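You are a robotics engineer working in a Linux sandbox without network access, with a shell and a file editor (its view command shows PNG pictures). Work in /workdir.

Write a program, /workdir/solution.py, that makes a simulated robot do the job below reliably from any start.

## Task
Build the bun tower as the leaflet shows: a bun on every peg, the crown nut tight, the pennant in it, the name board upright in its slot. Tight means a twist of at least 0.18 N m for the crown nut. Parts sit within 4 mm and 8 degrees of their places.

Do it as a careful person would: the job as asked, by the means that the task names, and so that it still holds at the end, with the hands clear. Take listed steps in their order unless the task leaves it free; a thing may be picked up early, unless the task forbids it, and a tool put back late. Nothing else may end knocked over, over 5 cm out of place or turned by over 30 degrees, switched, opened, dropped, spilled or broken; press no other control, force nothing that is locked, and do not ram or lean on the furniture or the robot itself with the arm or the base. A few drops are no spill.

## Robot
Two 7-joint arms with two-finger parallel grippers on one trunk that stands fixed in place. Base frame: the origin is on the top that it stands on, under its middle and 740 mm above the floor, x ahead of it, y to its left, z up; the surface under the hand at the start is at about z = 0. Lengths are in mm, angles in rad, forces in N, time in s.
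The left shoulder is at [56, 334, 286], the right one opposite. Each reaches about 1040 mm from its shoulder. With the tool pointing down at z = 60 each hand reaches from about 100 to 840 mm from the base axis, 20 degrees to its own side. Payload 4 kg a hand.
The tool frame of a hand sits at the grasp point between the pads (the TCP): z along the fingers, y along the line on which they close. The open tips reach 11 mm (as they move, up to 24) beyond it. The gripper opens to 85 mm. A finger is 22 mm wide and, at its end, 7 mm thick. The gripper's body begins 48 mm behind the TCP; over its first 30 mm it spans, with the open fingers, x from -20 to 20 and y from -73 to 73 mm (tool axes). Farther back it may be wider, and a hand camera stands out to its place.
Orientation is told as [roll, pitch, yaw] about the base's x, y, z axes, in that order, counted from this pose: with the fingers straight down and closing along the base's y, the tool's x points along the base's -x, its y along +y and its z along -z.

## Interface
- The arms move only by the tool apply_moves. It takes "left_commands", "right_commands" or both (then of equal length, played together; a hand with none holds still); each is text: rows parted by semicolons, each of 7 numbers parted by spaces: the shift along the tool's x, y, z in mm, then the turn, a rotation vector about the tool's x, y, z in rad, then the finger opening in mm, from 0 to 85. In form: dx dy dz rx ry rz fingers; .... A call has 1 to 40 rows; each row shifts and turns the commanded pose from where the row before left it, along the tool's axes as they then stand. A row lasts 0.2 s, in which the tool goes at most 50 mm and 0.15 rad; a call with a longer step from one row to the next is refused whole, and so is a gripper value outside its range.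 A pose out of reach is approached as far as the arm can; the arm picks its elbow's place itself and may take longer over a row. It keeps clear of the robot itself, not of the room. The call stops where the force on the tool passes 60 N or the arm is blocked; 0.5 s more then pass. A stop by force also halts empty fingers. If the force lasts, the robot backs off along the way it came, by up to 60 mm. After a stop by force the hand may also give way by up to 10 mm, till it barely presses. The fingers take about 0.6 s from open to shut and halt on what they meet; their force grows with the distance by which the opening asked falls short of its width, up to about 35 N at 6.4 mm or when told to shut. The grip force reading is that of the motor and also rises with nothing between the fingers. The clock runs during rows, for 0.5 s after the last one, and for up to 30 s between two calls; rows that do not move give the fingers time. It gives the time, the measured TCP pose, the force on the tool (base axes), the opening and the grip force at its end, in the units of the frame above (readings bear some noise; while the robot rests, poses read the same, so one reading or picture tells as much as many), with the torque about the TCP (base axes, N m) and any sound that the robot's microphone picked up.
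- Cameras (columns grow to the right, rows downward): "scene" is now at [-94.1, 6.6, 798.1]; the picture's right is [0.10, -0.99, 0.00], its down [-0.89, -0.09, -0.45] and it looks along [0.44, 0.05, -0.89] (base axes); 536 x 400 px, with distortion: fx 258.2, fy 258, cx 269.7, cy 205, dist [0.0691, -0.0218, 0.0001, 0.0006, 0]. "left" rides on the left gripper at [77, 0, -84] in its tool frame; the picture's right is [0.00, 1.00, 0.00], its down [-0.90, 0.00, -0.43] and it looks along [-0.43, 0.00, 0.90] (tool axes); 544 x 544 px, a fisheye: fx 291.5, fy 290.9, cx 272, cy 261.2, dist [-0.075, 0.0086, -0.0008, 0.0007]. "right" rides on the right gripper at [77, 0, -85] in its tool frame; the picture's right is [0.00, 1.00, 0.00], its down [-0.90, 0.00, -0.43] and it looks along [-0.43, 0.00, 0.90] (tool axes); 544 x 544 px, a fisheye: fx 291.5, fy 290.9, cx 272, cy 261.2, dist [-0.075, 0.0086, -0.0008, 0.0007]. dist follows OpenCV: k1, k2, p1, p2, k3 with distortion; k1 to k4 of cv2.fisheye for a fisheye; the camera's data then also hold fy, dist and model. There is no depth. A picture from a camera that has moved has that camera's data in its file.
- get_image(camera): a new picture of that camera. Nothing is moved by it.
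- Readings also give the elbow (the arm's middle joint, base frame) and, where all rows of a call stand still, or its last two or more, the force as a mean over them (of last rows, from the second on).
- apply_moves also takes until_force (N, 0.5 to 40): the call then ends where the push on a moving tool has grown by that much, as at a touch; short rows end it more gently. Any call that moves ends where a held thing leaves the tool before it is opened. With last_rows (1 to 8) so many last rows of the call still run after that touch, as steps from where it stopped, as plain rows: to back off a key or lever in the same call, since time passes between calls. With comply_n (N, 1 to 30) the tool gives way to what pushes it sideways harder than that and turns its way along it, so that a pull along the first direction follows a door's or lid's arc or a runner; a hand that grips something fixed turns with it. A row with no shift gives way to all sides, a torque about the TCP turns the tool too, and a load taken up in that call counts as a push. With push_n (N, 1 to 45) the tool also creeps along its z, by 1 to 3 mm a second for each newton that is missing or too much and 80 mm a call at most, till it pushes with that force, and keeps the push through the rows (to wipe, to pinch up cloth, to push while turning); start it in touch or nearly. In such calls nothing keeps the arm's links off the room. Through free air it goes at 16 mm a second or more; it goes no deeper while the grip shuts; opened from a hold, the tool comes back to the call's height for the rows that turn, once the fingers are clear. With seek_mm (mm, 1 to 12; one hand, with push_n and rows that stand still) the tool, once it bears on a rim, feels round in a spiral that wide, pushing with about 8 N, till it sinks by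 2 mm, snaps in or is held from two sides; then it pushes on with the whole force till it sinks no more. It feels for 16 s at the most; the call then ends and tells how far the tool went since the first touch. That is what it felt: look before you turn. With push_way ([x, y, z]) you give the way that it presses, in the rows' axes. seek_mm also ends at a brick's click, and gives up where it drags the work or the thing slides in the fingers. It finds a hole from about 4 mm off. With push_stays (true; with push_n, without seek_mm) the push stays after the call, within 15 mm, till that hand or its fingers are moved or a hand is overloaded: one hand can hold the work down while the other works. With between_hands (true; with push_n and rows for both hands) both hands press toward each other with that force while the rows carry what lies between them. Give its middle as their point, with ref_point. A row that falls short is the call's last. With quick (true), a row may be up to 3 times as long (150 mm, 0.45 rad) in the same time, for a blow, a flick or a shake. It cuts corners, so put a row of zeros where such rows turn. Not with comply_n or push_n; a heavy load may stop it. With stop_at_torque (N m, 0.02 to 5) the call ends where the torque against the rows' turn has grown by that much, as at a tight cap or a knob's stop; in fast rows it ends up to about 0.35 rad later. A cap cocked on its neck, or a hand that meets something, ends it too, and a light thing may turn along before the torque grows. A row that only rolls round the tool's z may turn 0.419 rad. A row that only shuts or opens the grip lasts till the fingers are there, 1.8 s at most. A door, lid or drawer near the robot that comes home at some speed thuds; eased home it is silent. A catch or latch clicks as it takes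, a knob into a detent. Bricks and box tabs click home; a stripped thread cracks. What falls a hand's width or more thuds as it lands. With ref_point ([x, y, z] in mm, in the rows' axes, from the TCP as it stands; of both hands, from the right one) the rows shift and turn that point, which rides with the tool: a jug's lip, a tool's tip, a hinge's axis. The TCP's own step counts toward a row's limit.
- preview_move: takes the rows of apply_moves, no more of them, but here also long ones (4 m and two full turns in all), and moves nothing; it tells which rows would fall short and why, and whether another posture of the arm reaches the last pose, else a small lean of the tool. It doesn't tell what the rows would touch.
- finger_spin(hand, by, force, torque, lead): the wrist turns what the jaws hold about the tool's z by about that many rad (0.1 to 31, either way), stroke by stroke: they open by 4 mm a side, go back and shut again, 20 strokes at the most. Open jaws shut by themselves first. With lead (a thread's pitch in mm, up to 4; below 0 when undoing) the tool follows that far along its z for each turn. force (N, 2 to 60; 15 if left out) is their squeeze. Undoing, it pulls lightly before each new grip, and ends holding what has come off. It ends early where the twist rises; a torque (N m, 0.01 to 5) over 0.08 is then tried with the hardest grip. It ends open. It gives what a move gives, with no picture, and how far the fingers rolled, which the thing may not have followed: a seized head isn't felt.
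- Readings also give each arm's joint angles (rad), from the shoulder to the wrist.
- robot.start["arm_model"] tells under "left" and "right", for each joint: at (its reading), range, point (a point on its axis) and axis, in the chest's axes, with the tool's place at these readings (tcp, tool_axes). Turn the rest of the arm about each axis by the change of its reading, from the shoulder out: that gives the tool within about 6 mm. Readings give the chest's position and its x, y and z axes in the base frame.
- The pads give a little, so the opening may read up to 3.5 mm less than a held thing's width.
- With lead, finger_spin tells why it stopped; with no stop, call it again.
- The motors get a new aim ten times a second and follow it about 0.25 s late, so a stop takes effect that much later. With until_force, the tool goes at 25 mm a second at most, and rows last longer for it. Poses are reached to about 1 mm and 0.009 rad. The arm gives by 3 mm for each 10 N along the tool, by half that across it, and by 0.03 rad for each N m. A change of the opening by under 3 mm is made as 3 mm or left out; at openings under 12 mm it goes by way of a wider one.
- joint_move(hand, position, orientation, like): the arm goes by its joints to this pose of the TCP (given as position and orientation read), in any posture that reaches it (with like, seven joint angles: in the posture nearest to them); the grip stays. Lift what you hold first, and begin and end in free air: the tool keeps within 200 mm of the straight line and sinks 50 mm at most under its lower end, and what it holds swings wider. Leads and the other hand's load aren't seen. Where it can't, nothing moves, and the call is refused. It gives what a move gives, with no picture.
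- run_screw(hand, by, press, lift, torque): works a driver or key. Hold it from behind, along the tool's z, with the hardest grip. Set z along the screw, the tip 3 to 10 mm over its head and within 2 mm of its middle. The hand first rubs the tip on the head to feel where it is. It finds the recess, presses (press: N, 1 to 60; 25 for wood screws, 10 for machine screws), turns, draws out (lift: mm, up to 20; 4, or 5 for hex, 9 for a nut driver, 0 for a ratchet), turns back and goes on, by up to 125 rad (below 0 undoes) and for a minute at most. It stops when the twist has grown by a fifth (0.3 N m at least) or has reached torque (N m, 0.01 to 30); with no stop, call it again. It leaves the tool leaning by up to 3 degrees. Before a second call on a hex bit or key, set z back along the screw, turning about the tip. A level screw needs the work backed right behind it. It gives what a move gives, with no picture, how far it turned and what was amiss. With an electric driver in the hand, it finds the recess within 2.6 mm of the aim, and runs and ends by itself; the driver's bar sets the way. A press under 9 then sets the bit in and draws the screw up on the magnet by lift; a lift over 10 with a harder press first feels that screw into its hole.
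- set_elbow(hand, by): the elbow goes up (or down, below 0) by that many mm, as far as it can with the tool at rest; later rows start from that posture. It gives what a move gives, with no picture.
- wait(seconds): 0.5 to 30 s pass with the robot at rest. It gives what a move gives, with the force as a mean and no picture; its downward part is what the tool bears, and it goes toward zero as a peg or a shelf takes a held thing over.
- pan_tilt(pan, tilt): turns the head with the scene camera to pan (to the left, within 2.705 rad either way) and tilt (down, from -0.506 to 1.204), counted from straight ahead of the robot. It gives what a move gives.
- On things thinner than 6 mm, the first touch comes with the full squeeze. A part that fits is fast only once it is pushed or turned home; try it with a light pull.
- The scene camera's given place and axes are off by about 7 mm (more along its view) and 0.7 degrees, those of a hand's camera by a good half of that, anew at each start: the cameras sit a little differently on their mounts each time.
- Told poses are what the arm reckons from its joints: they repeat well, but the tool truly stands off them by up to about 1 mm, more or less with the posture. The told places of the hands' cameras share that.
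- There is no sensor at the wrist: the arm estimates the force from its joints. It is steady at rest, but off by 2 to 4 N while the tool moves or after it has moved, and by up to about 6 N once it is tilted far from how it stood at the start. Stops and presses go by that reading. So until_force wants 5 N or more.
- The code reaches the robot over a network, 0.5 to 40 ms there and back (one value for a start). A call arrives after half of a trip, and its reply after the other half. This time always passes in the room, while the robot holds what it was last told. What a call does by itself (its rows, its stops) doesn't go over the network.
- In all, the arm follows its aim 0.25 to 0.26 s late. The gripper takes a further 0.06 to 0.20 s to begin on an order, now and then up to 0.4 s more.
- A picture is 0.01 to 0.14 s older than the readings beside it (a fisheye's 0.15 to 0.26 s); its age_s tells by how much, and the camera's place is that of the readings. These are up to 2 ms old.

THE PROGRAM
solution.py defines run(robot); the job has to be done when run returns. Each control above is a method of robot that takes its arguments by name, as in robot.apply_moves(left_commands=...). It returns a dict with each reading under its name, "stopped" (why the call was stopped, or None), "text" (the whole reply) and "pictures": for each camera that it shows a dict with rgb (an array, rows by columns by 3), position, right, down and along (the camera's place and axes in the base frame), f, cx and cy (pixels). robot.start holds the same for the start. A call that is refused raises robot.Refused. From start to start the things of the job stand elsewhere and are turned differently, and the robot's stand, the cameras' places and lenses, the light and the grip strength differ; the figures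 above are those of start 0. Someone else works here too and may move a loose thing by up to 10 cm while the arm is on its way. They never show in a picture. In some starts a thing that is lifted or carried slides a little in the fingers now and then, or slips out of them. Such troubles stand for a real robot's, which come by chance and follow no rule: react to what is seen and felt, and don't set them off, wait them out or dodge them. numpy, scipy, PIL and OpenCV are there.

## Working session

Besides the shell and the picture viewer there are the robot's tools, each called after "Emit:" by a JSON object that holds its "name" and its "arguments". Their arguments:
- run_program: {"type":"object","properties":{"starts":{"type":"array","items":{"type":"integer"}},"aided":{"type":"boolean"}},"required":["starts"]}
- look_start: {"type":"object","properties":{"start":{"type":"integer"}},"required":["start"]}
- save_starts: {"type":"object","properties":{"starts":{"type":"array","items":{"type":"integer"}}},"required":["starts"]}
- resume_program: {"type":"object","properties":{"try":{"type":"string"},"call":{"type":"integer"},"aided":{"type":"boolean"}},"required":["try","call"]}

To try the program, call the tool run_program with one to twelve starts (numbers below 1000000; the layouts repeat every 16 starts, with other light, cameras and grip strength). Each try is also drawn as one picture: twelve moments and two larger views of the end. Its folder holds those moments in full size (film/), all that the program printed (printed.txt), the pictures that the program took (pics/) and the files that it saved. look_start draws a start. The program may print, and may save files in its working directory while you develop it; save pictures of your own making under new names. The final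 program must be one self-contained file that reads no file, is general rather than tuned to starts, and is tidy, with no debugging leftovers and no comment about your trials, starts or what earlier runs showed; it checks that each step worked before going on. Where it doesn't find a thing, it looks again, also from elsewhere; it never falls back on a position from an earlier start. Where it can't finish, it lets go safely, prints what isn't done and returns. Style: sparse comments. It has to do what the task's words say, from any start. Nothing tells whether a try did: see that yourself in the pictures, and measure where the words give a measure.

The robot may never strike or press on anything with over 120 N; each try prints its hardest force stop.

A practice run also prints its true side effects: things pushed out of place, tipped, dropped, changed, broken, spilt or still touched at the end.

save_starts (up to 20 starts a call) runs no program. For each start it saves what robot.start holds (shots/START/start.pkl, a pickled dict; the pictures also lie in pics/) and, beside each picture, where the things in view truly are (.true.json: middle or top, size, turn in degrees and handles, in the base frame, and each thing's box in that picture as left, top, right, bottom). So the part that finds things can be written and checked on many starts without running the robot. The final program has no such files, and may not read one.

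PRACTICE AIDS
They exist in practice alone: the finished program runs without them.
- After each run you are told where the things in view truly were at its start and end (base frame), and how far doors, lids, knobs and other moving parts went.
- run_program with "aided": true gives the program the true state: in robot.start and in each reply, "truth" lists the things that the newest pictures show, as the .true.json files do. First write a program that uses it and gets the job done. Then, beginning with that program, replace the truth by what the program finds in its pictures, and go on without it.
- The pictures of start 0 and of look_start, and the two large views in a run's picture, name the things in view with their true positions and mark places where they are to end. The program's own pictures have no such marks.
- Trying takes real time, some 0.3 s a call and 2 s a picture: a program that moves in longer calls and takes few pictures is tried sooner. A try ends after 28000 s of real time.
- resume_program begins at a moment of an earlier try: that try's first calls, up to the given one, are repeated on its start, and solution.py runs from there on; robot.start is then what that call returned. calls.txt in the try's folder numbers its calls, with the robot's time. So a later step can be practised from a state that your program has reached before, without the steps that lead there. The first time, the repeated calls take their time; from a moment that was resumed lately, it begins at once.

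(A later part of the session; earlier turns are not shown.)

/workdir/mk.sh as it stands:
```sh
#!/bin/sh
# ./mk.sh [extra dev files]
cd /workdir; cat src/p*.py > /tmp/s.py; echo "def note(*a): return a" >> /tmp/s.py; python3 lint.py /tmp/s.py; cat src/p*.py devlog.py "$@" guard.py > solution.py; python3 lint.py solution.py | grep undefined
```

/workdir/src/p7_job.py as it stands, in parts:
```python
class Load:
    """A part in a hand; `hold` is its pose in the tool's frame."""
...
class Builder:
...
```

```bash
cd /workdir && grep -n "LOOK_UNDER" src_bak1/p6_plan.py | head -2; cat > mockx.py <<'E'


_f = Load.follow
Load.follow = lambda self, view: _f(self, view) or True
_c = Builder.confirm
def _conf(self, arm, seat):
    try: _c(self, arm, seat)
    except Setback: self.table.built.append(seat)
    return True
Builder.confirm = _conf
E
./mk.sh mockx.py; time python3 mock.py 020_start23 260 | tail -3; python3 sm.py /tmp/mock | cut -c1-1500; ./mk.sh
```

```text
2:HOVER, LOOK_UNDER, LIFT = 70.0, 45.0, 60.0
55:                 tool.raised(kind.entry + LOOK_UNDER)]
unused globals []
long lines [] lines 1565
bun: it is not where it was
The bun tower is built.
mock  | bun:l H(-0.0,-0.0,-0.1|-0,0,0|0.0) -4 | bun:l H(-0.0,-0.0,-0.0|-0,-0,0|0.0) -4 | bun:l H(-0.0,-0.0,-0.0|0,0,-0|0.0) -4 | bun:l H(0.0,0.0,-5.1|0,-0,0|0.07) -4 | bun:l H(-0.0,-0.0,-0.0|0,-0,0|0.0) -4 | wid:r0.45 H(0.9,0.1,1.7|0,0,0|0.07) t13.5 -5 | bun:r H(-0.1,0.2,-1.8|-0,-0,-0|0.08) -4 C(0.0,0.0|0.0) c0.46 | bun:l H(-0.0,-0.0,-0.0|0,-0,-0|0.0) -4 q4 | bun:l0.25 H(-0.0,-0.0,-0.0|-0,0,-0|0.0) T? -4 C(0.0,0.0|0.0) c0.00 C(0.0,0.0|0.0) c0.00 C(0.0,0.0|0.0) c0.36 | bun:l H(0.0,0.0,-0.0|0,0,0|0.0) T? -4 C(0.0,0.0|0.0) c0.08 C(0.0,0.0|0.0) c0.47 | sma:r H(0.1,0.3,-4.8|0,0,-0|0.04) tNone -3 | bun:l0.6 <it is not where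 it was> | bun:l H(0.0,-0.0,-0.0|0,-0,0|0.0) -4 | bun:l H(-0.0,-0.0,-0.0|-0,-0,-0|0.0) -4 | bun:r0.25 H(-0.0,-0.0,-0.0|-0,-0,-0|0.0) -4 C(0.0,0.0|0.0) c0.10 C(0.0,0.0|0.0) c0.00 C(2.0,0.7|0.42) | cro:r0.5 DOWN | cro:l H(-1.3,-1.3,-5.5|-0,-0,0|0.38) -4 C(-0.5,0.5|0.21) c0.36 sp200 | pen:r H(-0.0,0.0,-0.1|-0,-0,-0|0.0) -4 C(-0.1,-0.1|0.08) c0.00 C(0.0,0.0|0.0) c0.00 C(-0.7,1.3|0.12) c0.00 C(0.0,0.0|0.0) c0.00 | nam:l0.5 H(1.7,2.2,-3.2|0,0,0|0.17) -4 <## The bun tower is built.>
unused globals []
long lines [] lines 1565
real	1m3.555s
user	1m15.265s
sys	0m0.952s
```

Emit:
{"name": "run_program", "arguments": {"starts": [17,26,37,45,38,41]}}

```text
start 17: the program ran to its end; ended at 1051 s after 372 calls; force stops 1, the hardest at 87 N; side effects: none; picture: runs/024_start17/film.png
truly, at the start (base frame, mm): bun tower base middle [303.0, -227.0, 92.0], turned -101.0 degrees; wide tower tier middle [265.0, -438.0, 26.0], turned -96.0 degrees; small tower tier middle [477.0, -587.0, 26.0], turned 9.0 degrees; model bun middle [197.0, -40.0, 16.0], turned 100.0 degrees; model bun middle [393.0, 101.0, 16.0], turned 59.0 degrees; model bun middle [128.0, -146.0, 16.0], turned 100.0 degrees; model bun middle [73.0, 160.0, 16.0], turned 138.0 degrees; model bun middle [311.0, 37.0, 16.0], turned 112.0 degrees; model bun middle [464.0, 5.0, 16.0], turned 113.0 degrees; model bun middle [575.0, 49.0, 16.0], turned -71.0 degrees; model bun middle [144.0, 71.0, 16.0], turned -20.0 degrees; model bun middle [454.0, -77.0, 16.0], turned -25.0 degrees; model bun middle [431.0, 202.0, 16.0], turned 60.0 degrees; model bun middle [229.0, 116.0, 16.0], turned -44.0 degrees; model bun middle [299.0, 278.0, 16.0], turned -90.0 degrees; pennant middle [445.0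, -479.0, 43.0], turned 3.0 degrees
truly, at the end (base frame, mm): bun tower base middle [304.0, -228.0, 92.0], turned -101.0 degrees; wide tower tier middle [314.0, -230.0, 96.0], turned -12.0 degrees; small tower tier middle [314.0, -229.0, 148.0], turned 27.0 degrees; model bun middle [345.0, -174.0, 40.0], turned 147.0 degrees; model bun middle [271.0, -182.0, 40.0], turned -2.0 degrees; model bun middle [295.0, -193.0, 144.0], turned -137.0 degrees; model bun middle [256.0, -256.0, 40.0], turned 40.0 degrees; model bun middle [321.0, -294.0, 40.0], turned 101.0 degrees; model bun middle [342.0, -273.0, 92.0], turned 82.0 degrees; model bun middle [286.0, -187.0, 92.0], turned -18.0 degrees; model bun middle [376.0, -243.0, 40.0], turned -21.0 degrees; model bun middle [354.0, -231.0, 144.0], turned 85.0 degrees; model bun middle [271.0, -258.0, 92.0], turned -100.0 degrees; model bun middle [292.0, -262.0, 144.0], turned -93.0 degrees; pennant middle [308.0, -251.0, 223.0], turned -103.0 degrees; name board middle [212.0, -210.0, 30.0], turned 78.0 degrees
bun: the fingers did not close on it
The bun tower is built.

start 26: the program ran to its end; ended at 884 s after 320 calls; force stops 0; side effects: none; picture: runs/024_start26/film.png
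truly, at the start (base frame, mm): bun tower base middle [368.0, -92.0, 92.0], turned -84.0 degrees; wide tower tier middle [248.0, -292.0, 26.0], turned 96.0 degrees; small tower tier middle [489.0, -465.0, 26.0], turned -131.0 degrees; model bun middle [412.0, 212.0, 16.0], turned 34.0 degrees; model bun middle [315.0, 319.0, 16.0], turned 90.0 degrees; model bun middle [94.0, 200.0, 16.0], turned 26.0 degrees; model bun middle [147.0, -14.0, 16.0], turned -85.0 degrees; model bun middle [123.0, 87.0, 16.0], turned 17.0 degrees; model bun middle [384.0, 105.0, 16.0], turned 9.0 degrees; model bun middle [220.0, 37.0, 16.0], turned 144.0 degrees; model bun middle [213.0, 196.0, 16.0], turned -150.0 degrees; model bun middle [582.0, 264.0, 16.0], turned 114.0 degrees; model bun middle [151.0, 290.0, 16.0], turned -100.0 degrees; model bun middle [530.0, 182.0, 16.0], turned 19.0 degrees; model bun middle [452.0, 336.0, 16.0], turned -136.0 degrees; pennant middle [515.0, -318.0, 43.0], turned 39.0 degrees
truly, at the end (base frame, mm): bun tower base middle [368.0, -93.0, 92.0], turned -84.0 degrees; wide tower tier middle [379.0, -93.0, 96.0], turned 94.0 degrees; small tower tier middle [378.0, -93.0, 148.0], turned -85.0 degrees; model bun middle [331.0, -136.0, 40.0], turned -33.0 degrees; model bun middle [418.0, -90.0, 144.0], turned 6.0 degrees; model bun middle [419.0, -126.0, 92.0], turned 47.0 degrees; model bun middle [323.0, -60.0, 40.0], turned 131.0 degrees; model bun middle [443.0, -86.0, 40.0], turned 31.0 degrees; model bun middle [393.0, -30.0, 40.0], turned -165.0 degrees; model bun middle [340.0, -60.0, 92.0], turned 170.0 degrees; model bun middle [346.0, -131.0, 92.0], turned 133.0 degrees; model bun middle [355.0, -60.0, 144.0], turned 84.0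 degrees; model bun middle [404.0, -152.0, 40.0], turned 175.0 degrees; model bun middle [361.0, -130.0, 144.0], turned -174.0 degrees; pennant middle [379.0, -115.0, 224.0], turned -88.0 degrees; name board middle [275.0, -104.0, 30.0], turned 96.0 degrees
The bun tower is built.

start 37: the program ran to its end; ended at 2569 s after 818 calls; force stops 0; side effects: none; picture: runs/024_start37/film.png
truly, at the start (base frame, mm): bun tower base middle [335.0, -267.0, 92.0], turned -85.0 degrees; wide tower tier middle [108.0, -504.0, 26.0], turned -83.0 degrees; small tower tier middle [411.0, -611.0, 26.0], turned 176.0 degrees; model bun middle [123.0, -251.0, 16.0], turned -18.0 degrees; model bun middle [108.0, 84.0, 16.0], turned 81.0 degrees; model bun middle [328.0, -31.0, 16.0], turned -1.0 degrees; model bun middle [31.0, -121.0, 16.0], turned 126.0 degrees; model bun middle [251.0, -422.0, 16.0], turned 101.0 degrees; model bun middle [338.0, 79.0, 16.0], turned -57.0 degrees; model bun middle [509.0, 27.0, 16.0], turned -61.0 degrees; model bun middle [431.0, 113.0, 16.0], turned -58.0 degrees; model bun middle [301.0, -124.0, 16.0], turned 139.0 degrees; model bun middle [181.0, -86.0, 16.0], turned 37.0 degrees; model bun middle [435.0, 21.0, 16.0], turned 29.0 degrees; model bun middle [439.0, -62.0, 16.0], turned 174.0 degrees; pennant middle [354.0, -508.0, 43.0], turned -26.0 degrees
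truly, at the end (base frame, mm): bun tower base middle [335.0, -268.0, 92.0], turned -85.0 degrees; wide tower tier middle [345.0, -267.0, 96.0], turned 5.0 degrees; small tower tier middle [345.0, -267.0, 148.0], turned -83.0 degrees; model bun middle [290.0, -233.0, 40.0], turned 90.0 degrees; model bun middle [329.0, -304.0, 144.0], turned 71.0 degrees; model bun middle [371.0, -326.0, 40.0], turned -113.0 degrees; model bun middle [385.0, -263.0, 144.0], turned 179.0 degrees; model bun middle [360.0, -205.0, 40.0], turned 134.0 degrees; model bun middle [385.0, -300.0, 92.0], turned -97.0 degrees; model bun middle [312.0, -307.0, 92.0], turned 6.0 degrees; model bun middle [322.0, -236.0, 144.0], turned -83.0 degrees; model bun middle [409.0, -262.0, 40.0], turned 98.0 degrees; model bun middle [377.0, -228.0, 92.0], turned 22.0 degrees; model bun middle [306.0, -235.0, 92.0], turned -12.0 degrees; model bun middle [297.0, -309.0, 40.0], turned 135.0 degrees; pennant middle [347.0, -289.0, 223.0], turned -87.0 degrees
name board: the left arm stopped on its way
name board: the left arm stopped on its way
name board: the left arm stopped on its way
name board: the left arm stopped on its way
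Not done: the name board could not be seated. Not on the tower: 1 x name board

start 45: the program ran to its end; ended at 875 s after 314 calls; force stops 0; side effects: none; picture: runs/024_start45/film.png
truly, at the start (base frame, mm): bun tower base middle [382.0, -78.0, 92.0], turned -84.0 degrees; wide tower tier middle [253.0, -343.0, 26.0], turned 92.0 degrees; small tower tier middle [482.0, -526.0, 26.0], turned -106.0 degrees; model bun middle [152.0, -129.0, 16.0], turned 36.0 degrees; model bun middle [200.0, 145.0, 16.0], turned 156.0 degrees; model bun middle [304.0, 62.0, 16.0], turned -90.0 degrees; model bun middle [405.0, 321.0, 16.0], turned 96.0 degrees; model bun middle [482.0, 82.0, 16.0], turned -177.0 degrees; model bun middle [197.0, 223.0, 16.0], turned -139.0 degrees; model bun middle [200.0, 306.0, 16.0], turned -21.0 degrees; model bun middle [462.0, 194.0, 16.0], turned -44.0 degrees; model bun middle [380.0, 96.0, 16.0], turned 135.0 degrees; model bun middle [637.0, 199.0, 16.0], turned 85.0 degrees; model bun middle [226.0, 56.0, 16.0], turned -62.0 degrees; model bun middle [292.0, 146.0, 16.0], turned 109.0 degrees; pennant middle [485.0, -376.0, 43.0], turned 34.0 degrees
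truly, at the end (base frame, mm): bun tower base middle [369.0, -118.0, 92.0], turned -89.0 degrees; wide tower tier middle [380.0, -118.0, 96.0], turned -179.0 degrees; small tower tier middle [380.0, -118.0, 148.0], turned -88.0 degrees; model bun middle [400.0, -179.0, 40.0], turned -6.0 degrees; model bun middle [344.0, -156.0, 92.0], turned 112.0 degrees; model bun middle [443.0, -117.0, 40.0], turned -105.0 degrees; model bun middle [358.0, -84.0, 144.0], turned 84.0 degrees; model bun middle [327.0, -82.0, 40.0], turned -86.0 degrees; model bun middle [416.0, -154.0, 92.0], turned -122.0 degrees; model bun middle [361.0, -154.0, 144.0], turned 58.0 degrees; model bun middle [342.0, -83.0, 92.0], turned -101.0 degrees; model bun middle [398.0, -57.0, 40.0], turned 121.0 degrees; model bun middle [420.0, -116.0, 144.0], turned -13.0 degrees; model bun middle [328.0, -157.0, 40.0], turned -105.0 degrees; pennant middle [381.0, -140.0, 223.0], turned -88.0 degrees; name board middle [275.0, -120.0, 30.0], turned 91.0 degrees
The bun tower is built.

start 38: the program ran to its end; ended at 899 s after 318 calls; force stops 0; side effects: none; picture: runs/024_start38/film.png
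truly, at the start (base frame, mm): bun tower base middle [382.0, -3.0, 92.0], turned -95.0 degrees; wide tower tier middle [167.0, -204.0, 26.0], turned -93.0 degrees; small tower tier middle [323.0, -404.0, 26.0], turned 153.0 degrees; model bun middle [145.0, -36.0, 16.0], turned -17.0 degrees; model bun middle [222.0, 87.0, 16.0], turned 8.0 degrees; model bun middle [309.0, 336.0, 16.0], turned -120.0 degrees; model bun middle [386.0, 154.0, 16.0], turned 103.0 degrees; model bun middle [302.0, -150.0, 16.0], turned -175.0 degrees; model bun middle [215.0, 258.0, 16.0], turned 52.0 degrees; model bun middle [336.0, 256.0, 16.0], turned 3.0 degrees; model bun middle [329.0, 453.0, 16.0], turned -58.0 degrees; model bun middle [490.0, 141.0, 16.0], turned -80.0 degrees; model bun middle [486.0, 224.0, 16.0], turned 4.0 degrees; model bun middle [194.0, 404.0, 16.0], turned 39.0 degrees; model bun middle [572.0, 298.0, 16.0], turned -174.0 degrees; pennant middle [475.0, -282.0, 43.0], turned -11.0 degrees
truly, at the end (base frame, mm): bun tower base middle [381.0, -37.0, 92.0], turned -100.0 degrees; wide tower tier middle [391.0, -39.0, 96.0], turned 170.0 degrees; small tower tier middle [391.0, -39.0, 148.0], turned -100.0 degrees; model bun middle [433.0, -11.0, 92.0], turned 24.0 degrees; model bun middle [333.0, -67.0, 40.0], turned -43.0 degrees; model bun middle [430.0, -47.0, 144.0], turned 109.0 degrees; model bun middle [454.0, -50.0, 40.0], turned 108.0 degrees; model bun middle [348.0, -69.0, 92.0], turned 54.0 degrees; model bun middle [362.0, 3.0, 92.0], turned 38.0 degrees; model bun middle [364.0, -70.0, 144.0], turned -112.0 degrees; model bun middle [347.0, 7.0, 40.0], turned 14.0 degrees; model bun middle [400.0, -103.0, 40.0], turned -81.0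 degrees; model bun middle [378.0, -2.0, 144.0], turned -151.0 degrees; model bun middle [420.0, -82.0, 92.0], turned 86.0 degrees; pennant middle [387.0, -60.0, 224.0], turned -101.0 degrees; name board middle [288.0, -20.0, 30.0], turned -100.0 degrees
wide tier: it is not where it was
The bun tower is built.

start 41: the program ran to its end; ended at 993 s after 355 calls; force stops 0; side effects: none; picture: runs/024_start41/film.png
truly, at the start (base frame, mm): bun tower base middle [374.0, -291.0, 92.0], turned -94.0 degrees; wide tower tier middle [83.0, -549.0, 26.0], turned 47.0 degrees; small tower tier middle [464.0, -673.0, 26.0], turned -155.0 degrees; model bun middle [174.0, -164.0, 16.0], turned 135.0 degrees; model bun middle [305.0, -106.0, 16.0], turned -2.0 degrees; model bun middle [120.0, 128.0, 16.0], turned -81.0 degrees; model bun middle [211.0, 116.0, 16.0], turned -117.0 degrees; model bun middle [348.0, 180.0, 16.0], turned -130.0 degrees; model bun middle [343.0, 33.0, 16.0], turned -164.0 degrees; model bun middle [434.0, -60.0, 16.0], turned -60.0 degrees; model bun middle [215.0, 194.0, 16.0], turned -162.0 degrees; model bun middle [580.0, 41.0, 16.0], turned -130.0 degrees; model bun middle [126.0, -44.0, 16.0], turned -26.0 degrees; model bun middle [213.0, -71.0, 16.0], turned 52.0 degrees; model bun middle [494.0, 87.0, 16.0], turned 66.0 degrees; pennant middle [369.0, -533.0, 43.0], turned -25.0 degrees
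truly, at the end (base frame, mm): bun tower base middle [374.0, -291.0, 92.0], turned -94.0 degrees; wide tower tier middle [385.0, -291.0, 96.0], turned 177.0 degrees; small tower tier middle [385.0, -291.0, 148.0], turned -94.0 degrees; model bun middle [335.0, -251.0, 40.0], turned 132.0 degrees; model bun middle [449.0, -295.0, 40.0], turned -141.0 degrees; model bun middle [368.0, -254.0, 144.0], turned 156.0 degrees; model bun middle [419.0, -330.0, 92.0], turned -92.0 degrees; model bun middle [424.0, -294.0, 144.0], turned 124.0 degrees; model bun middle [408.0, -232.0, 40.0], turned -64.0 degrees; model bun middle [362.0, -323.0, 144.0], turned -46.0 degrees; model bun middle [351.0, -253.0, 92.0], turned -147.0 degrees; model bun middle [401.0, -353.0, 40.0], turned -89.0 degrees; model bun middle [331.0, -326.0, 40.0], turned 48.0 degrees; model bun middle [347.0, -325.0, 92.0], turned 16.0 degrees; pennant middle [383.0, -313.0, 224.0], turned -95.0 degrees; name board middle [280.0, -286.0, 30.0], turned 86.0 degrees
bun: the right arm stopped on its way
bun: the fingers did not close on it
The bun tower is built.
```

```bash
cd /workdir; for s in 17 26 37 45 38 41; do cp -r runs/024_start$s keep/; done; python3 sm.py runs/024_start*; df -h . | tail -1
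```

```text
024_start17  | bun:l <the fingers did not close > | bun:l 8 . | bun:l . | bun:l . | bun:l T? . | bun:l . | wid:r0.45 t3.1 . | bun:l . | bun:r . | bun:l . | bun:r0.25 . | sma:r t-6.8 . | bun:l . | bun:r-0.25 . | bun:r . | cro:r0.65 DOWN | cro:l . sp206 sp180 sp199 sp197 | pen:r . | nam:r DOWN | nam:l0.1 . C(-0.2,-2.4|0.37) <## The bun tower is built.>
024_start26  | bun:l 10 10 S . | bun:l . | bun:l . | bun:l 8 8 S . | bun:l0.25 8 9 S . | wid:r0.45 t-4.4 35 . | bun:r . | bun:r . | bun:l-0.25 . | bun:r0.25 . | sma:r t6.2 . | bun:l0.45 . C(0.0,-0.5|0.25) | bun:r0.6 . | bun:l0.6 9 . | cro:r . sp206 sp200 sp194 sp201 | pen:r H(1.0,1.7,0.9|30,-5,-15|0.65) 2 2 | nam:r0.1 . <## The bun tower is built.>
024_start37  | bun:r 7 . | bun:l-0.25 . | bun:l0.45 . C(-3.3,-0.0|0.57) | bun:l 8 8 S . | bun:r . | wid:r0.45 t-1.7 . | bun:l . q6 | bun:l . | bun:r-0.25 . q-3 | bun:r . | sma:r t6.3 . | bun:l-0.25 . q10 | bun:l . | bun:r . | cro:r . sp205 sp202 sp200 sp200 | pen:r . | nam:r0.2 DOWN | nam:l0.1 <the left arm stopped on it> <the left arm stopped on it> <the left arm stopped on it> <the left arm stopped on it> DOWN | nam:l0.2 DOWN | nam:l0.2 DOWN | nam:l0.2 DOWN | nam:l0.2 DOWN | nam:l0.2 DOWN | nam:l0.2 DOWN | nam:l0.2 DOWN | nam:l0.2 DOWN | nam:l0.2 DOWN | nam:l0.2 DOWN | nam:l0.2 DOWN | nam:l0.2 DOWN | nam:l0.2 DOWN | nam:l0.2 DOWN | nam:l0.2 DOWN | nam:l0.2 DOWN | nam:l0.2 DOWN | nam:l0.2 DOWN <1 x name board>
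024_start38  | bun:l . | bun:l . | bun:l . | bun:l H(0.0,0.0,3.2|-0,0,0|0.8) . | bun:l . | wid:r0.45 <it is not where it was> | wid:l0.45 t-6.9 2 2 | bun:l . q-4 | bun:l . | bun:r-0.25 . | bun:l . | sma:r t5.3 T? . | bun:l-0.25 . | bun:r-0.45 . | bun:l0.45 H(-0.0,0.3,-1.3|-35,-3,0|0.65) . | cro:l . sp206 sp203 sp202 sp203 sp202 sp200 sp200 | pen:r . | nam:l0.2 . C(-0.6,-0.5|0.37) <## The bun tower is built.>
024_start41  | bun:r0.6 <the right arm stopped on i> . | bun:l 6 . | bun:l 8 . | bun:l-0.25 7 . | bun:r <the fingers did not close > | bun:r . | wid:r0.45 t1.1 . | bun:l-0.25 . q-4 | bun:r0.25 . | bun:r . | bun:r . | sma:r t-6.0 . | bun:l0.25 . | bun:r . | bun:r . | cro:r . sp206 sp203 sp201 | pen:r . | nam:r0.2 DOWN | nam:l0.1 12 12 12 12 . C(-1.8,-1.4|0.72) <## The bun tower is built.>
024_start45  | bun:l 6 . | bun:l . | bun:l . | bun:l . | bun:l 7 8 S . | wid:r0.45 t-4.2 . | bun:l . | bun:l . | bun:l0.25 . | bun:r-0.25 . | sma:r t0.0 . | bun:l0.45 . q-4 | bun:l . | bun:r0.25 . | cro:l . sp206 sp202 sp202 sp200 sp198 sp198 | pen:r . . | nam:r0.1 . <## The bun tower is built.>
/dev/vda        252G  3.7G   78G   5% /
```

```bash
cd /workdir && grep -n -B6 -A12 "^spin" runs/024_start17/log.txt | cut -c1-330 | head -50; grep -h "^spin" runs/024_start{26,37,38,41,45}/log.txt | cut -c1-200
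```

```text
376-sits [-0.2 -0.6  0. ] 0.69
377-confirm 0.7 True
378-  695 l [ 313.3 -228.6  278. ] err [ 0.2 -0.4 -0.3] [ 4 -2 -3] F [ 1.2 -1.7  0.2] g 50.4 q -0.8 1.7 -0.4  
379-  look l [ -5.2   3.7   4.2 -11.3   5.    2. ]  1
380-  699 l [ 313.2 -228.7  208. ] err [ 0.8 -0.1 -0.7] [ 4 -2 -3] F [ 0.1 -0.5  0.7] g 50.4 q -0.8 1.5 -0.4  
381-  700 l [ 313.2 -228.7  208. ] err [ 0.7 -0.4 -0.1] [ 4 -2 -3] F [ 0.1 -0.5  0.7] g 50.4 q -0.8 1.5 -0.4  
382:spin [ 313.4 -229.1  206.2] None 12.601
383-  753 l [ 313.2 -228.7  206.2] err [ 0.8 -0.1 -0.6] [   9    6 2539] F [0.8 1.  0.1] g 41.3 q -2.0 2.0 3.1  left hand out of reach, approached as far as the arm can: row 5 (row 5: joint 7 at its end (1 is at the shoulder); short by 0.0 mm and 0.14 rad)
384:spin [ 328.5 -197.6  180.4] the force on the tool passed its limit at 87 N (the readings are from after the stop); the commanded pose is now the measured one 0.0
385-  763 l [ 327.5 -197.5  178.5] err [-0.4  0.1 -0.8] [-1  1  0] F [ 0.6 -0.3 -0.5] g 50.0 q -1.6 1.9 -0.1  stops so far: 1, the hardest at 87 N
386-  765 l [ 331.1 -204.4  248.1] err [-0.1 -0.1 -0.5] [-2  2 -1] F [-0.4  0.4 -0.5] g 49.7 q -1.4 1.9 0.1  stops so far: 1, the hardest at 87 N
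387-elbow [0.997, 0.883, -0.325, 0.716, 0.236, 1.679, 0.365] None
388-  770 l [ 313.2 -228.7  278. ] err [-0.   0.1 -0. ] [ 3  3 -2] F [ 0.8 -0.1 -1.2] g 49.7 q -0.3 1.6 0.3  stops so far: 1, the hardest at 87 N
389-  look l [ -5.2   3.7   4.2 -11.3   5.    2. ] pen(425.8,-481.6) 1
390-  774 l [ 313.2 -228.9  200.5] err [0.3 0.3 0.1] [3 3 0] F [ 0.7 -0.6  0. ] g 49.7 q -0.3 1.4 0.3  stops so far: 1, the hardest at 87 N
391-  775 l [ 313.2 -228.9  200.5] err [0.1 0.3 0.5] [3 3 0] F [ 0.6 -0.5  0.1] g 49.7 q -0.3 1.4 0.3  stops so far: 1, the hardest at 87 N
392:spin [ 313.4 -229.2  199.2] None 12.601
393-  835 l [ 313.2 -228.9  199.2] err [ 0.2 -0.3  0. ] [ 0 -1 -2] F [ 0.5 -0.3 -0.2] g 39.2 q -0.3 1.4 0.3  stops so far: 1, the hardest at 87 N
394:spin [ 313.2 -229.4  197. ] the twist at the wrist rose to the torque asked for 12.113
395-  902 l [ 313.2 -229.4  197. ] err [0.1 0.  0. ] [0 0 0] F [-0.3 -0.2 -1.1] g 50.4 q -0.2 1.4 0.3  stops so far: 1, the hardest at 87 N
396-  904 l [ 313. -230.  267.] err [ 0.1  0.4 -0.2] [0 0 0] F [-0.9 -1.  -1.2] g 50.4 q -0.2 1.6 0.3  stops so far: 1, the hardest at 87 N
397-take pennant [ 425.8 -481.6    7. ] right 0 1.59 1.1 
398-  914 l [161.6 696.2 360. ] err [-2.8 -0.1 -1.8] [-1 -3 -1] F [ 1.1  0.3 -0.6] g 50.4 q 0.4 1.5 1.1  stops so far: 1, the hardest at 87 N
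399-  919 r [ 425.8 -481.6  156.4] err [-1.2  3.2  0.7] [2 2 8] F [ 0.3 -0.6  1.6] g 36.4 q -0.0 0.8 2.0  stops so far: 1, the hardest at 87 N
400-  look r [-2.  -0.7  0.3 -0.3  0.6  6.4] pen(426.8,-480.4) 1
401-  923 r [ 426.8 -480.4   86.4] err [-0.1  0.9 -0.2] [2 4 8] F [ 0.3 -0.8  1.1] g 36.4 q -0.0 0.6 2.0  stops so far: 1, the hardest at 87 N
402-  924 r [ 426.8 -480.4   86.4] err [-0.1  0.9 -0.2] [2 4 8] F [ 0.7 -0.7  1.3] g 12.9 q -0.0 0.6 2.0  stops so far: 1, the hardest at 87 N
403-  926 r [ 426.8 -480.4  146.4] err [ 0.   1.  -0.2] [2 4 8] F [ 1.4 -0.1  0.8] g 12.9 q 0.0 0.8 2.0  stops so far: 1, the hardest at 87 N
404-install pennant None [ 313.2 -228.9  188. ]
405-  931 r [ 314.3 -228.9  340.2] err [-2.4 -1.7  1.2] [ 6 -4 15] F [0.1 0.5 0.5] g 12.9 q -0.3 1.4 -0.6  stops so far: 1, the hardest at 87 N
406-in hand [ 0.1 -0.   0.3] [ 0.  0. -0.] 0.59
spin [378.  -91.7 205.8] None 12.601
spin [378.2 -91.8 199.9] None 12.217
spin [378.8 -91.1 193.5] None 12.217
spin [378.3 -92.2 200.7] the twist at the wrist rose to the torque asked for 0.96
spin [ 344.6 -267.1  204.6] None 12.601
spin [ 344.6 -266.9  201.8] None 12.601
spin [ 344.  -267.4  200.5] None 12.601
spin [ 344.9 -267.3  200.5] the twist at the wrist rose to the torque asked for 0.192
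spin [393.1  -4.2 206.3] None 12.601
spin [391.8  -2.4 202.9] the grip shut on nothing 0.0
spin [391.4  -3.1 202.4] the jaws are shut, and hold nothing 0.0
spin [391.7  -3.  202.8] the jaws are shut, and hold nothing 0.0
spin [391.5 -38.9 201.5] None 12.601
spin [391.4 -38.9 199.6] None 12.601
spin [391.1 -38.  199.5] the twist at the wrist rose to the torque asked for 0.367
spin [ 383.1 -291.6  205.6] None 12.601
spin [ 384.1 -291.3  203. ] None 12.601
spin [ 383.6 -291.6  201.3] the twist at the wrist rose to the torque asked for 12.217
spin [392.9 -75.9 206.2] None 12.601
spin [394.2 -72.5 201.7] the grip shut on nothing 0.0
spin [394.2 -74.2 201.7] the jaws are shut, and hold nothing 0.0
spin [ 379.7 -117.4  200.5] None 12.601
spin [ 379.6 -117.6  198.4] None 12.601
spin [ 379.4 -117.3  198.4] the twist at the wrist rose to the torque asked for 0.785
```

```bash
cd /workdir && grep -n -A22 "^take name" runs/024_start37/log.txt | cut -c1-300 | sed -n 20,60p
```

```text
408-  895 l [ 390.3 -108.1   40.9] err [-0.4 -0.3  0.4] [ 4 -3 -3] F [-1.5  0.2 -0.4] g 84.8 q -0.3 0.8 -2.1  
409-  897 l [ 390.3 -108.1   40.9] err [-0.6 -0.5  0.4] [ 1 -1 -3] F [-2.   0.1 -0.4] g 70.0 q -0.3 0.8 -2.1  
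410-  898 l [ 390.3 -108.1  100.9] err [-0.4 -0.3  1.3] [ 1 -1 -3] F [-1.9  0.3 -1.1] g 70.0 q -0.3 0.9 -2.1  
411-install name board None [ 239.4 -282.4    8. ]
412-  905 l [ 238.9 -282.7  116.3] err [ 23.4 122.4 300.3] [   2   -6 1022] F [-2.1  0.2 -0.8] g 70.0 q -0.8 2.0 0.6  left hand out of reach, approached as far as the arm can: row 31 (row 31: the arm would meet the other arm; short by 3.0 mm and 0.07 rad)
413-## name board: the left arm stopped on its way
414-  906 l [ 262.3 -160.3  416.6] err [0.1 0.3 0.3] [-2  1  2] F [-2.1  0.4 -0.8] g 70.0 q -0.8 2.0 0.6  
415-install name board None [ 239.4 -282.4    8. ]
416-  907 l [ 238.9 -282.7  116.3] err [ 23.5 122.7 300.5] [   1   -5 1024] F [-2.1  0.3 -0.8] g 70.0 q -0.8 2.0 0.6  left hand out of reach, approached as far as the arm can: row 2 (row 2: the arm would meet the other arm; short by 6.0 mm and 0.122 rad)
417-## name board: the left arm stopped on its way
418-  908 l [ 262.4 -160.   416.8] err [0.1 0.  0. ] [0 0 0] F [-2.   0.3 -0.8] g 70.0 q -0.8 2.0 0.6  
419-install name board None [ 239.4 -282.4    8. ]
420-  909 l [ 238.9 -282.7  116.3] err [ 23.6 122.7 300.5] [   1   -5 1024] F [-2.   0.3 -0.8] g 70.0 q -0.8 2.0 0.6  left hand out of reach, approached as far as the arm can: row 2 (row 2: the arm would meet the other arm; short by 6.0 mm and 0.122 rad)
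421-## name board: the left arm stopped on its way
422-  910 l [ 262.5 -160.   416.8] err [0. 0. 0.] [0 0 0] F [-2.   0.3 -0.8] g 70.0 q -0.8 2.0 0.6  
423-install name board None [ 239.4 -282.4    8. ]
424-  911 l [ 238.9 -282.7  116.3] err [ 23.6 122.7 300.5] [   1   -5 1024] F [-2.   0.3 -0.8] g 70.0 q -0.8 2.0 0.6  left hand out of reach, approached as far as the arm can: row 2 (row 2: the arm would meet the other arm; short by 6.0 mm and 0.122 rad)
425-## name board: the left arm stopped on its way
--
449:take name board [240.6  69.4   0. ] left 0.2 -1.05 12.1 
450-elbow [-2.613, 0.161, -2.196, 1.934, -0.171, 1.333, -1.449] None
451-  990 r [ 161.6 -696.2  360. ] err [-0.2 -1.1 -1.2] [ 3 -5 -1] F [-0.8  0.7 -0.1] g 84.8 q -1.7 1.7 0.3  
452-  996 l [248.2  56.1 109.4] err [-1.2 -0.9  1.7] [ 0  2 -1] F [-0.8 -0.2 -1.1] g 84.8 q -0.3 0.9 -0.1  
453-  look l [-2.   2.  -2.7 -6.4  4.  -0.3] nam(241.0,69.2) 1
454-  1001 l [241.7  68.   40.8] err [-0.7 -0.5  0.7] [ 0  2 -4] F [-1.  -0.5 -0.8] g 84.8 q -0.2 0.7 -0.1  
455-  1002 l [241.7  68.   40.8] err [-0.9 -0.6  0.6] [ 0  2 -4] F [-1.1 -0.5 -0.6] g 70.0 q -0.2 0.7 -0.1  
456-  1004 l [241.7  68.  100.8] err [ 0.1 -0.5  0.7] [-2  1 -4] F [-0.6  0.6 -1.5] g 70.0 q -0.3 0.8 -0.1  
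457-down [270.  40.   0.] 
458-  1021 l [271.4  38.1  76.4] err [-0.6 -0.4  0.7] [-2 -1 -6] F [-1.1 -0.1  0.1] g 70.0 q -0.2 0.8 -0.1  
459-  1024 l [271.4  38.1  37.4] err [-1.  -1.2  4. ] [ 0  0 -6] F [ 0.6 -0.3  0.5] g 70.0 q -0.2 0.7 -0.1  stopped in row 12 (left hand): TOUCH
460-  1025 l [270.4  36.9  41.4] err [ 0.   0.  -0.1] [0 0 0] F [ 0.6 -0.1  0. ] g 84.8 q -0.2 0.7 -0.1  
461-  1027 l [277.4  24.8 110. ] err [0.9 0.9 0.3] [-2 -1  0] F [-0.8 -0.6  0.3] g 84.8 q -0.3 1.0 -0.1  
462-  look l [-2.   2.  -2.7 -6.4  4.  -0.3] nam(269.6,38.4) 1
463-  1030 l [328.2 -43.2 324.8] err [ 0.3  1.5 -0.2] [-3  4  4] F [-1.2 -0.2 -0.9] g 84.8 q -0.2 1.8 -0.1  
464-  look l [-2.   2.  -2.7 -6.4  4.  -0.3] nam(269.6,38.4) 1
465-  1036 l [310.4 130.2 324.8] err [ 1.1  1.1 -0.3] [-4  4 -2] F [-1.2 -0.6  0.9] g 84.8 q 0.1 1.3 -1.4  
466-  look l [-2.   2.  -2.7 -6.4  4.  -0.3]  1
467-  1044 l [169.5  29.  324.8] err [-0.3 -0.2  0.7] [0 0 6] F [-2.1 -0.5 -2.5] g 84.8 q -0.5 1.3 1.4  
468-  look l [-2.   2.  -2.7 -6.4  4.  -0.3]  1
469-  1052 l [161.6 696.2 360. ] err [-0.8  0.6 -2.1] [-3  4  1] F [-1.2 -0.1 -0.1] g 84.8 q 0.9 1.5 1.2  
470-elbow [-2.025, 0.278, -0.951, 1.489, 0.22, 1.492, 0.773] None
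```

```bash
cd /workdir && for s in 38 45 26; do grep -n -B2 -A1 "^spin" runs/024_start$s/log.txt | cut -c1-300 | head -12; echo; done; grep -n -A28 "def tighten" src_bak1/p7_job.py
```

```text
348-  591 l [392.1  -4.3 208. ] err [ 0.3  0.3 -0.5] [-4 -4  0] F [-2.3  1.1  0.8] g 49.9 q -0.4 1.1 -0.2  
349-  592 l [392.1  -4.3 208. ] err [0.4 0.2 0.2] [-5 -5  0] F [-2.3  1.1  0.8] g 49.9 q -0.4 1.1 -0.2  
350:spin [393.1  -4.2 206.3] None 12.601
351-  644 l [392.1  -4.3 206.3] err [-0.1  0.4 -0.6] [  -1   15 2166] F [-1.1  0.8  1.6] g 41.5 q -2.1 2.1 3.1  left hand out of reach, approached as far as the arm can: row 7 (row 7: joint 6, 7 at its end (1 is at the shoulder); short by 1.0 mm and 0.052 rad)
352:spin [391.8  -2.4 202.9] the grip shut on nothing 0.0
353-  663 l [392.1  -4.3 202.9] err [-0.7  1.2 -0.5] [4 1 9] F [-4.1  3.3  0.2] g 0.0 q -1.3 1.4 -0.7  
354:spin [391.4  -3.1 202.4] the jaws are shut, and hold nothing 0.0
355-  666 l [392.1  -4.3 202.4] err [-0.5  1.2  0.4] [4 1 2] F [-3.5  2.7 -1. ] g 0.0 q -1.3 1.4 -0.7  
356:spin [391.7  -3.  202.8] the jaws are shut, and hold nothing 0.0
357-  669 l [391.7  -3.  202.8] err [-0.3 -0.2 -0.2] [-3  0  2] F [-2.2  3.   0.7] g 50.8 q -1.3 1.4 -0.7  
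--
362-  682 l [390.4 -38.4 202.8] err [ 0.1  0.  -0.1] [ 2 -1  0] F [-1.   1.2  1. ] g 50.8 q -0.4 1.1 0.3  

346-  572 l [393.5 -76.7 208. ] err [-0.5 -0.3  0.2] [-4 -6  0] F [0.2 0.8 1.5] g 50.5 q -0.5 1.2 -0.3  
347-  573 l [393.5 -76.7 208. ] err [-0.4 -0.1  0.2] [-4 -6  0] F [0.1 0.7 1.5] g 50.5 q -0.5 1.2 -0.3  
348:spin [392.9 -75.9 206.2] None 12.601
349-  626 l [393.5 -76.7 206.2] err [-1.7  1.2 -0.6] [  -1   11 2227] F [-0.5  1.7  1. ] g 41.0 q -2.0 2.0 3.1  left hand out of reach, approached as far as the arm can: row 7 (row 7: joint 6, 7 at its end (1 is at the shoulder); short by 1.0 mm and 0.105 rad)
350:spin [394.2 -72.5 201.7] the grip shut on nothing 0.0
351-  645 l [393.5 -76.7 201.7] err [ 0.8  2.4 -0.4] [ 6 -1  9] F [-0.1  6.3  0.8] g 0.0 q -1.4 1.5 -0.8  
352:spin [394.2 -74.2 201.7] the jaws are shut, and hold nothing 0.0
353-  649 l [394.2 -74.2 201.7] err [-0.8  0.2 -0.2] [-1  1 -3] F [ 0.3  2.7 -0.4] g 50.5 q -1.4 1.5 -0.8  
--
358-  661 l [ 379.3 -117.7  201.7] err [ 0.5 -0.1  0.3] [ 1 -2  1] F [1.3 1.2 0.1] g 50.5 q -0.4 1.2 0.2  
359-  662 l [ 379.3 -117.7  201.7] err [ 0.4 -0.2  0.7] [-1 -2  1] F [1.  1.2 0.1] g 50.5 q -0.4 1.2 0.2  
360:spin [ 379.7 -117.4  200.5] None 12.601

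361-  610 r [378.2 -92.  208. ] err [-0.5 -0.6  0.4] [-2 -4  3] F [-2.5 -0.7  0.6] g 49.5 q -0.4 1.0 -0.3  
362-  611 r [378.2 -92.  208. ] err [-0.3 -0.5  0.7] [-2 -4  2] F [-2.5 -0.6  0.7] g 49.5 q -0.4 1.0 -0.3  
363:spin [378.  -91.7 205.8] None 12.601
364-  667 r [378.2 -92.  205.8] err [-0.8 -0.6 -0.6] [   0   -5 2066] F [-2.4 -0.8  0.1] g 40.6 q 2.2 2.0 -3.1  right hand out of reach, approached as far as the arm can: row 8 (row 8: joint 6, 7 at its end (1 is at the shoulder); short by 1.0 mm and 0.087 rad)
365:spin [378.2 -91.8 199.9] None 12.217
366-  728 r [378.2 -92.  199.9] err [-0.6 -1.  -0.4] [ -11   -9 2053] F [-1.3  0.  -1. ] g 42.5 q 2.2 2.0 -3.1  right hand out of reach, approached as far as the arm can: row 3 (row 3: joint 6, 7 at its end (1 is at the shoulder); short by 1.0 mm and 0.07 rad)
367:spin [378.8 -91.1 193.5] None 12.217
368-  788 r [378.8 -91.1 193.5] err [ 0.   0.  -0.1] [0 0 0] F [-1.2 -1.5 -0.8] g 50.7 q 1.6 1.4 -3.1  
--
373-  804 r [378.2 -92.7 200.5] err [ 0.3  0.1 -0.1] [ 2 -1  2] F [-0.8 -2.1  0.9] g 50.7 q 0.7 1.0 0.7  
374-  804 r [378.2 -92.7 200.5] err [0.4 0.3 0.4] [ 3 -1  2] F [-0.7 -2.   0.8] g 50.7 q 0.7 1.0 0.7  
375:spin [378.3 -92.2 200.7] the twist at the wrist rose to the torque asked for 0.96

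342:    def tighten(self, arm):
343-        axis = self.table.base.position
344-        for _ in range(8):
345-            facing = bearing(arm.pose.rotation[:, 0])
346-            arm.move(Pose(np.r_[axis[:2], arm.pose.position[2]], tool_axes(facing)), step=3, rest=1)
347-            arm.read(self.robot.finger_spin(hand=arm.name, by=12.6, force=30, torque=0.3, lead=1.25))
348-            arm.aim, arm.opening = arm.pose, arm.gap
349-            note("spin", arm.pose.position, arm.reply["stopped"], arm.reply.get("fingers rolled"))
350-            if "twist" in (arm.reply["stopped"] or ""):
351-                break
352-        arm.fingers(NUT.opening)
353-        arm.move(backed(arm.aim, 10), backed(arm.aim, HOVER), step=20, rest=2)
354-
355-    def confirm(self, arm, seat):
356-        place = self.table.place_of(seat)
357-        if seat.kind is NUT:
358-            place = place.raised(NUT_TIGHT - NUT_LOOSE)
359-        self.table.built.append(seat)
360-        if seat.kind.name in TIERS:
361-            self.table.twists.append(0.0)
362-        view = self.look(arm)
363-        place = self.table.place_of(seat).raised(NUT_TIGHT - NUT_LOOSE if seat.kind is NUT else 0)
364-        tip = 0.1 * (seat.kind is PENNANT)
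365-        pose, share = fit(view, seat.kind.contours, place, (3, 3, 0, tip, tip, tip), reach=4)
366-        note("confirm", pose.position - place.position, round(share, 2), np.degrees([self.table.base.yaw, *self.table.twists[1:]]))
367-
368-    def finish(self):
369-        for arm in self.arms:
370-            with contextlib.suppress(Setback):
```

```bash
cd /workdir; grep -n -B3 -A3 "did not close" runs/024_start17/log.txt runs/024_start41/log.txt | cut -c1-260; grep -n -B4 "stopped on its" runs/024_start41/log.txt | cut -c1-330
```

```text
runs/024_start17/log.txt-40-  135 l [ 127.7 -146.1   25.7] err [ 0.7 -0.4  1. ] [0 0 0] F [ 0.6 -1.2  0.2] g 62.3 q -0.2 0.7 -0.5  
runs/024_start17/log.txt-41-  136 l [ 128.4 -146.5   96.7] err [0.5 0.  1.3] [-1  2  0] F [-1.2 -0.8 -1.3] g 62.3 q -0.2 0.8 -0.5  
runs/024_start17/log.txt-42-  look l [ -5.9   3.6   3.8 -11.8   7.    2.2]  13
runs/024_start17/log.txt:43:## bun: the fingers did not close on it
runs/024_start17/log.txt-44-take bun [454.5 -77.4   0. ] left 0 -1.05 1.2 
runs/024_start17/log.txt-45-  140 l [454.5 -77.4  95.7] err [-0.   0.1  1. ] [-2  3 -1] F [0.3 1.5 0. ] g 62.3 q -0.2 1.0 0.1  
runs/024_start17/log.txt-46-  look l [ -5.8   3.7   3.9 -11.5   6.7   1.8]  13
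--
runs/024_start41/log.txt-127-  259 r [342.4  32.7  25.7] err [-0.7 -0.2 -1.3] [-4  1  3] F [-1.1 -0.1  0.4] g 61.5 q -0.1 0.6 -0.2  
runs/024_start41/log.txt-128-  260 r [341.8  32.8  94.4] err [-0.7 -0.8 -0.6] [0 0 0] F [ 1.1 -0.1 -0.1] g 61.5 q -0.1 0.8 -0.2  
runs/024_start41/log.txt-129-  look r [2.7 1.9 2.7 9.8 7.1 4.8]  8
runs/024_start41/log.txt:130:## bun: the fingers did not close on it
runs/024_start41/log.txt-131-take bun [124.3 -43.5   0. ] right 0 -0.26 1.5 
runs/024_start41/log.txt-132-  264 r [124.3 -43.5  95.7] err [-0.6 -1.8 -1. ] [-3 -2 -2] F [ 1.8  0.7 -1. ] g 61.5 q 0.2 0.5 -1.5  
runs/024_start41/log.txt-133-  look r [2.7 1.9 2.7 9.8 7.1 4.6]  8
38-  129 r [ 310.  -100.6   27. ] err [0.5 0.6 0.8] [-1  1 -9] F [ 0.5 -0.1 -0.8] g 45.2 q -0.0 1.2 0.0  
39-  130 r [ 310.  -100.6   87. ] err [0.3 0.4 1.1] [-1  1 -7] F [ 1.1 -0.6 -3.3] g 45.2 q -0.0 1.3 0.0  
40-install bun 0 [ 448.5 -297.6   24. ]
41-  133 r [ 447.7 -306.7  118.8] err [-138.2  205.5  246.1] [  -8  -12 2421] F [ 0.8 -0.4 -1.6] g 45.2 q -0.0 2.1 0.0  right hand out of reach, approached as far as the arm can: row 7 (row 7: joint 6 at its end (1 is at the shoulder); short by 30.0 mm and 0.0 rad)
42:## bun: the right arm stopped on its way
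```

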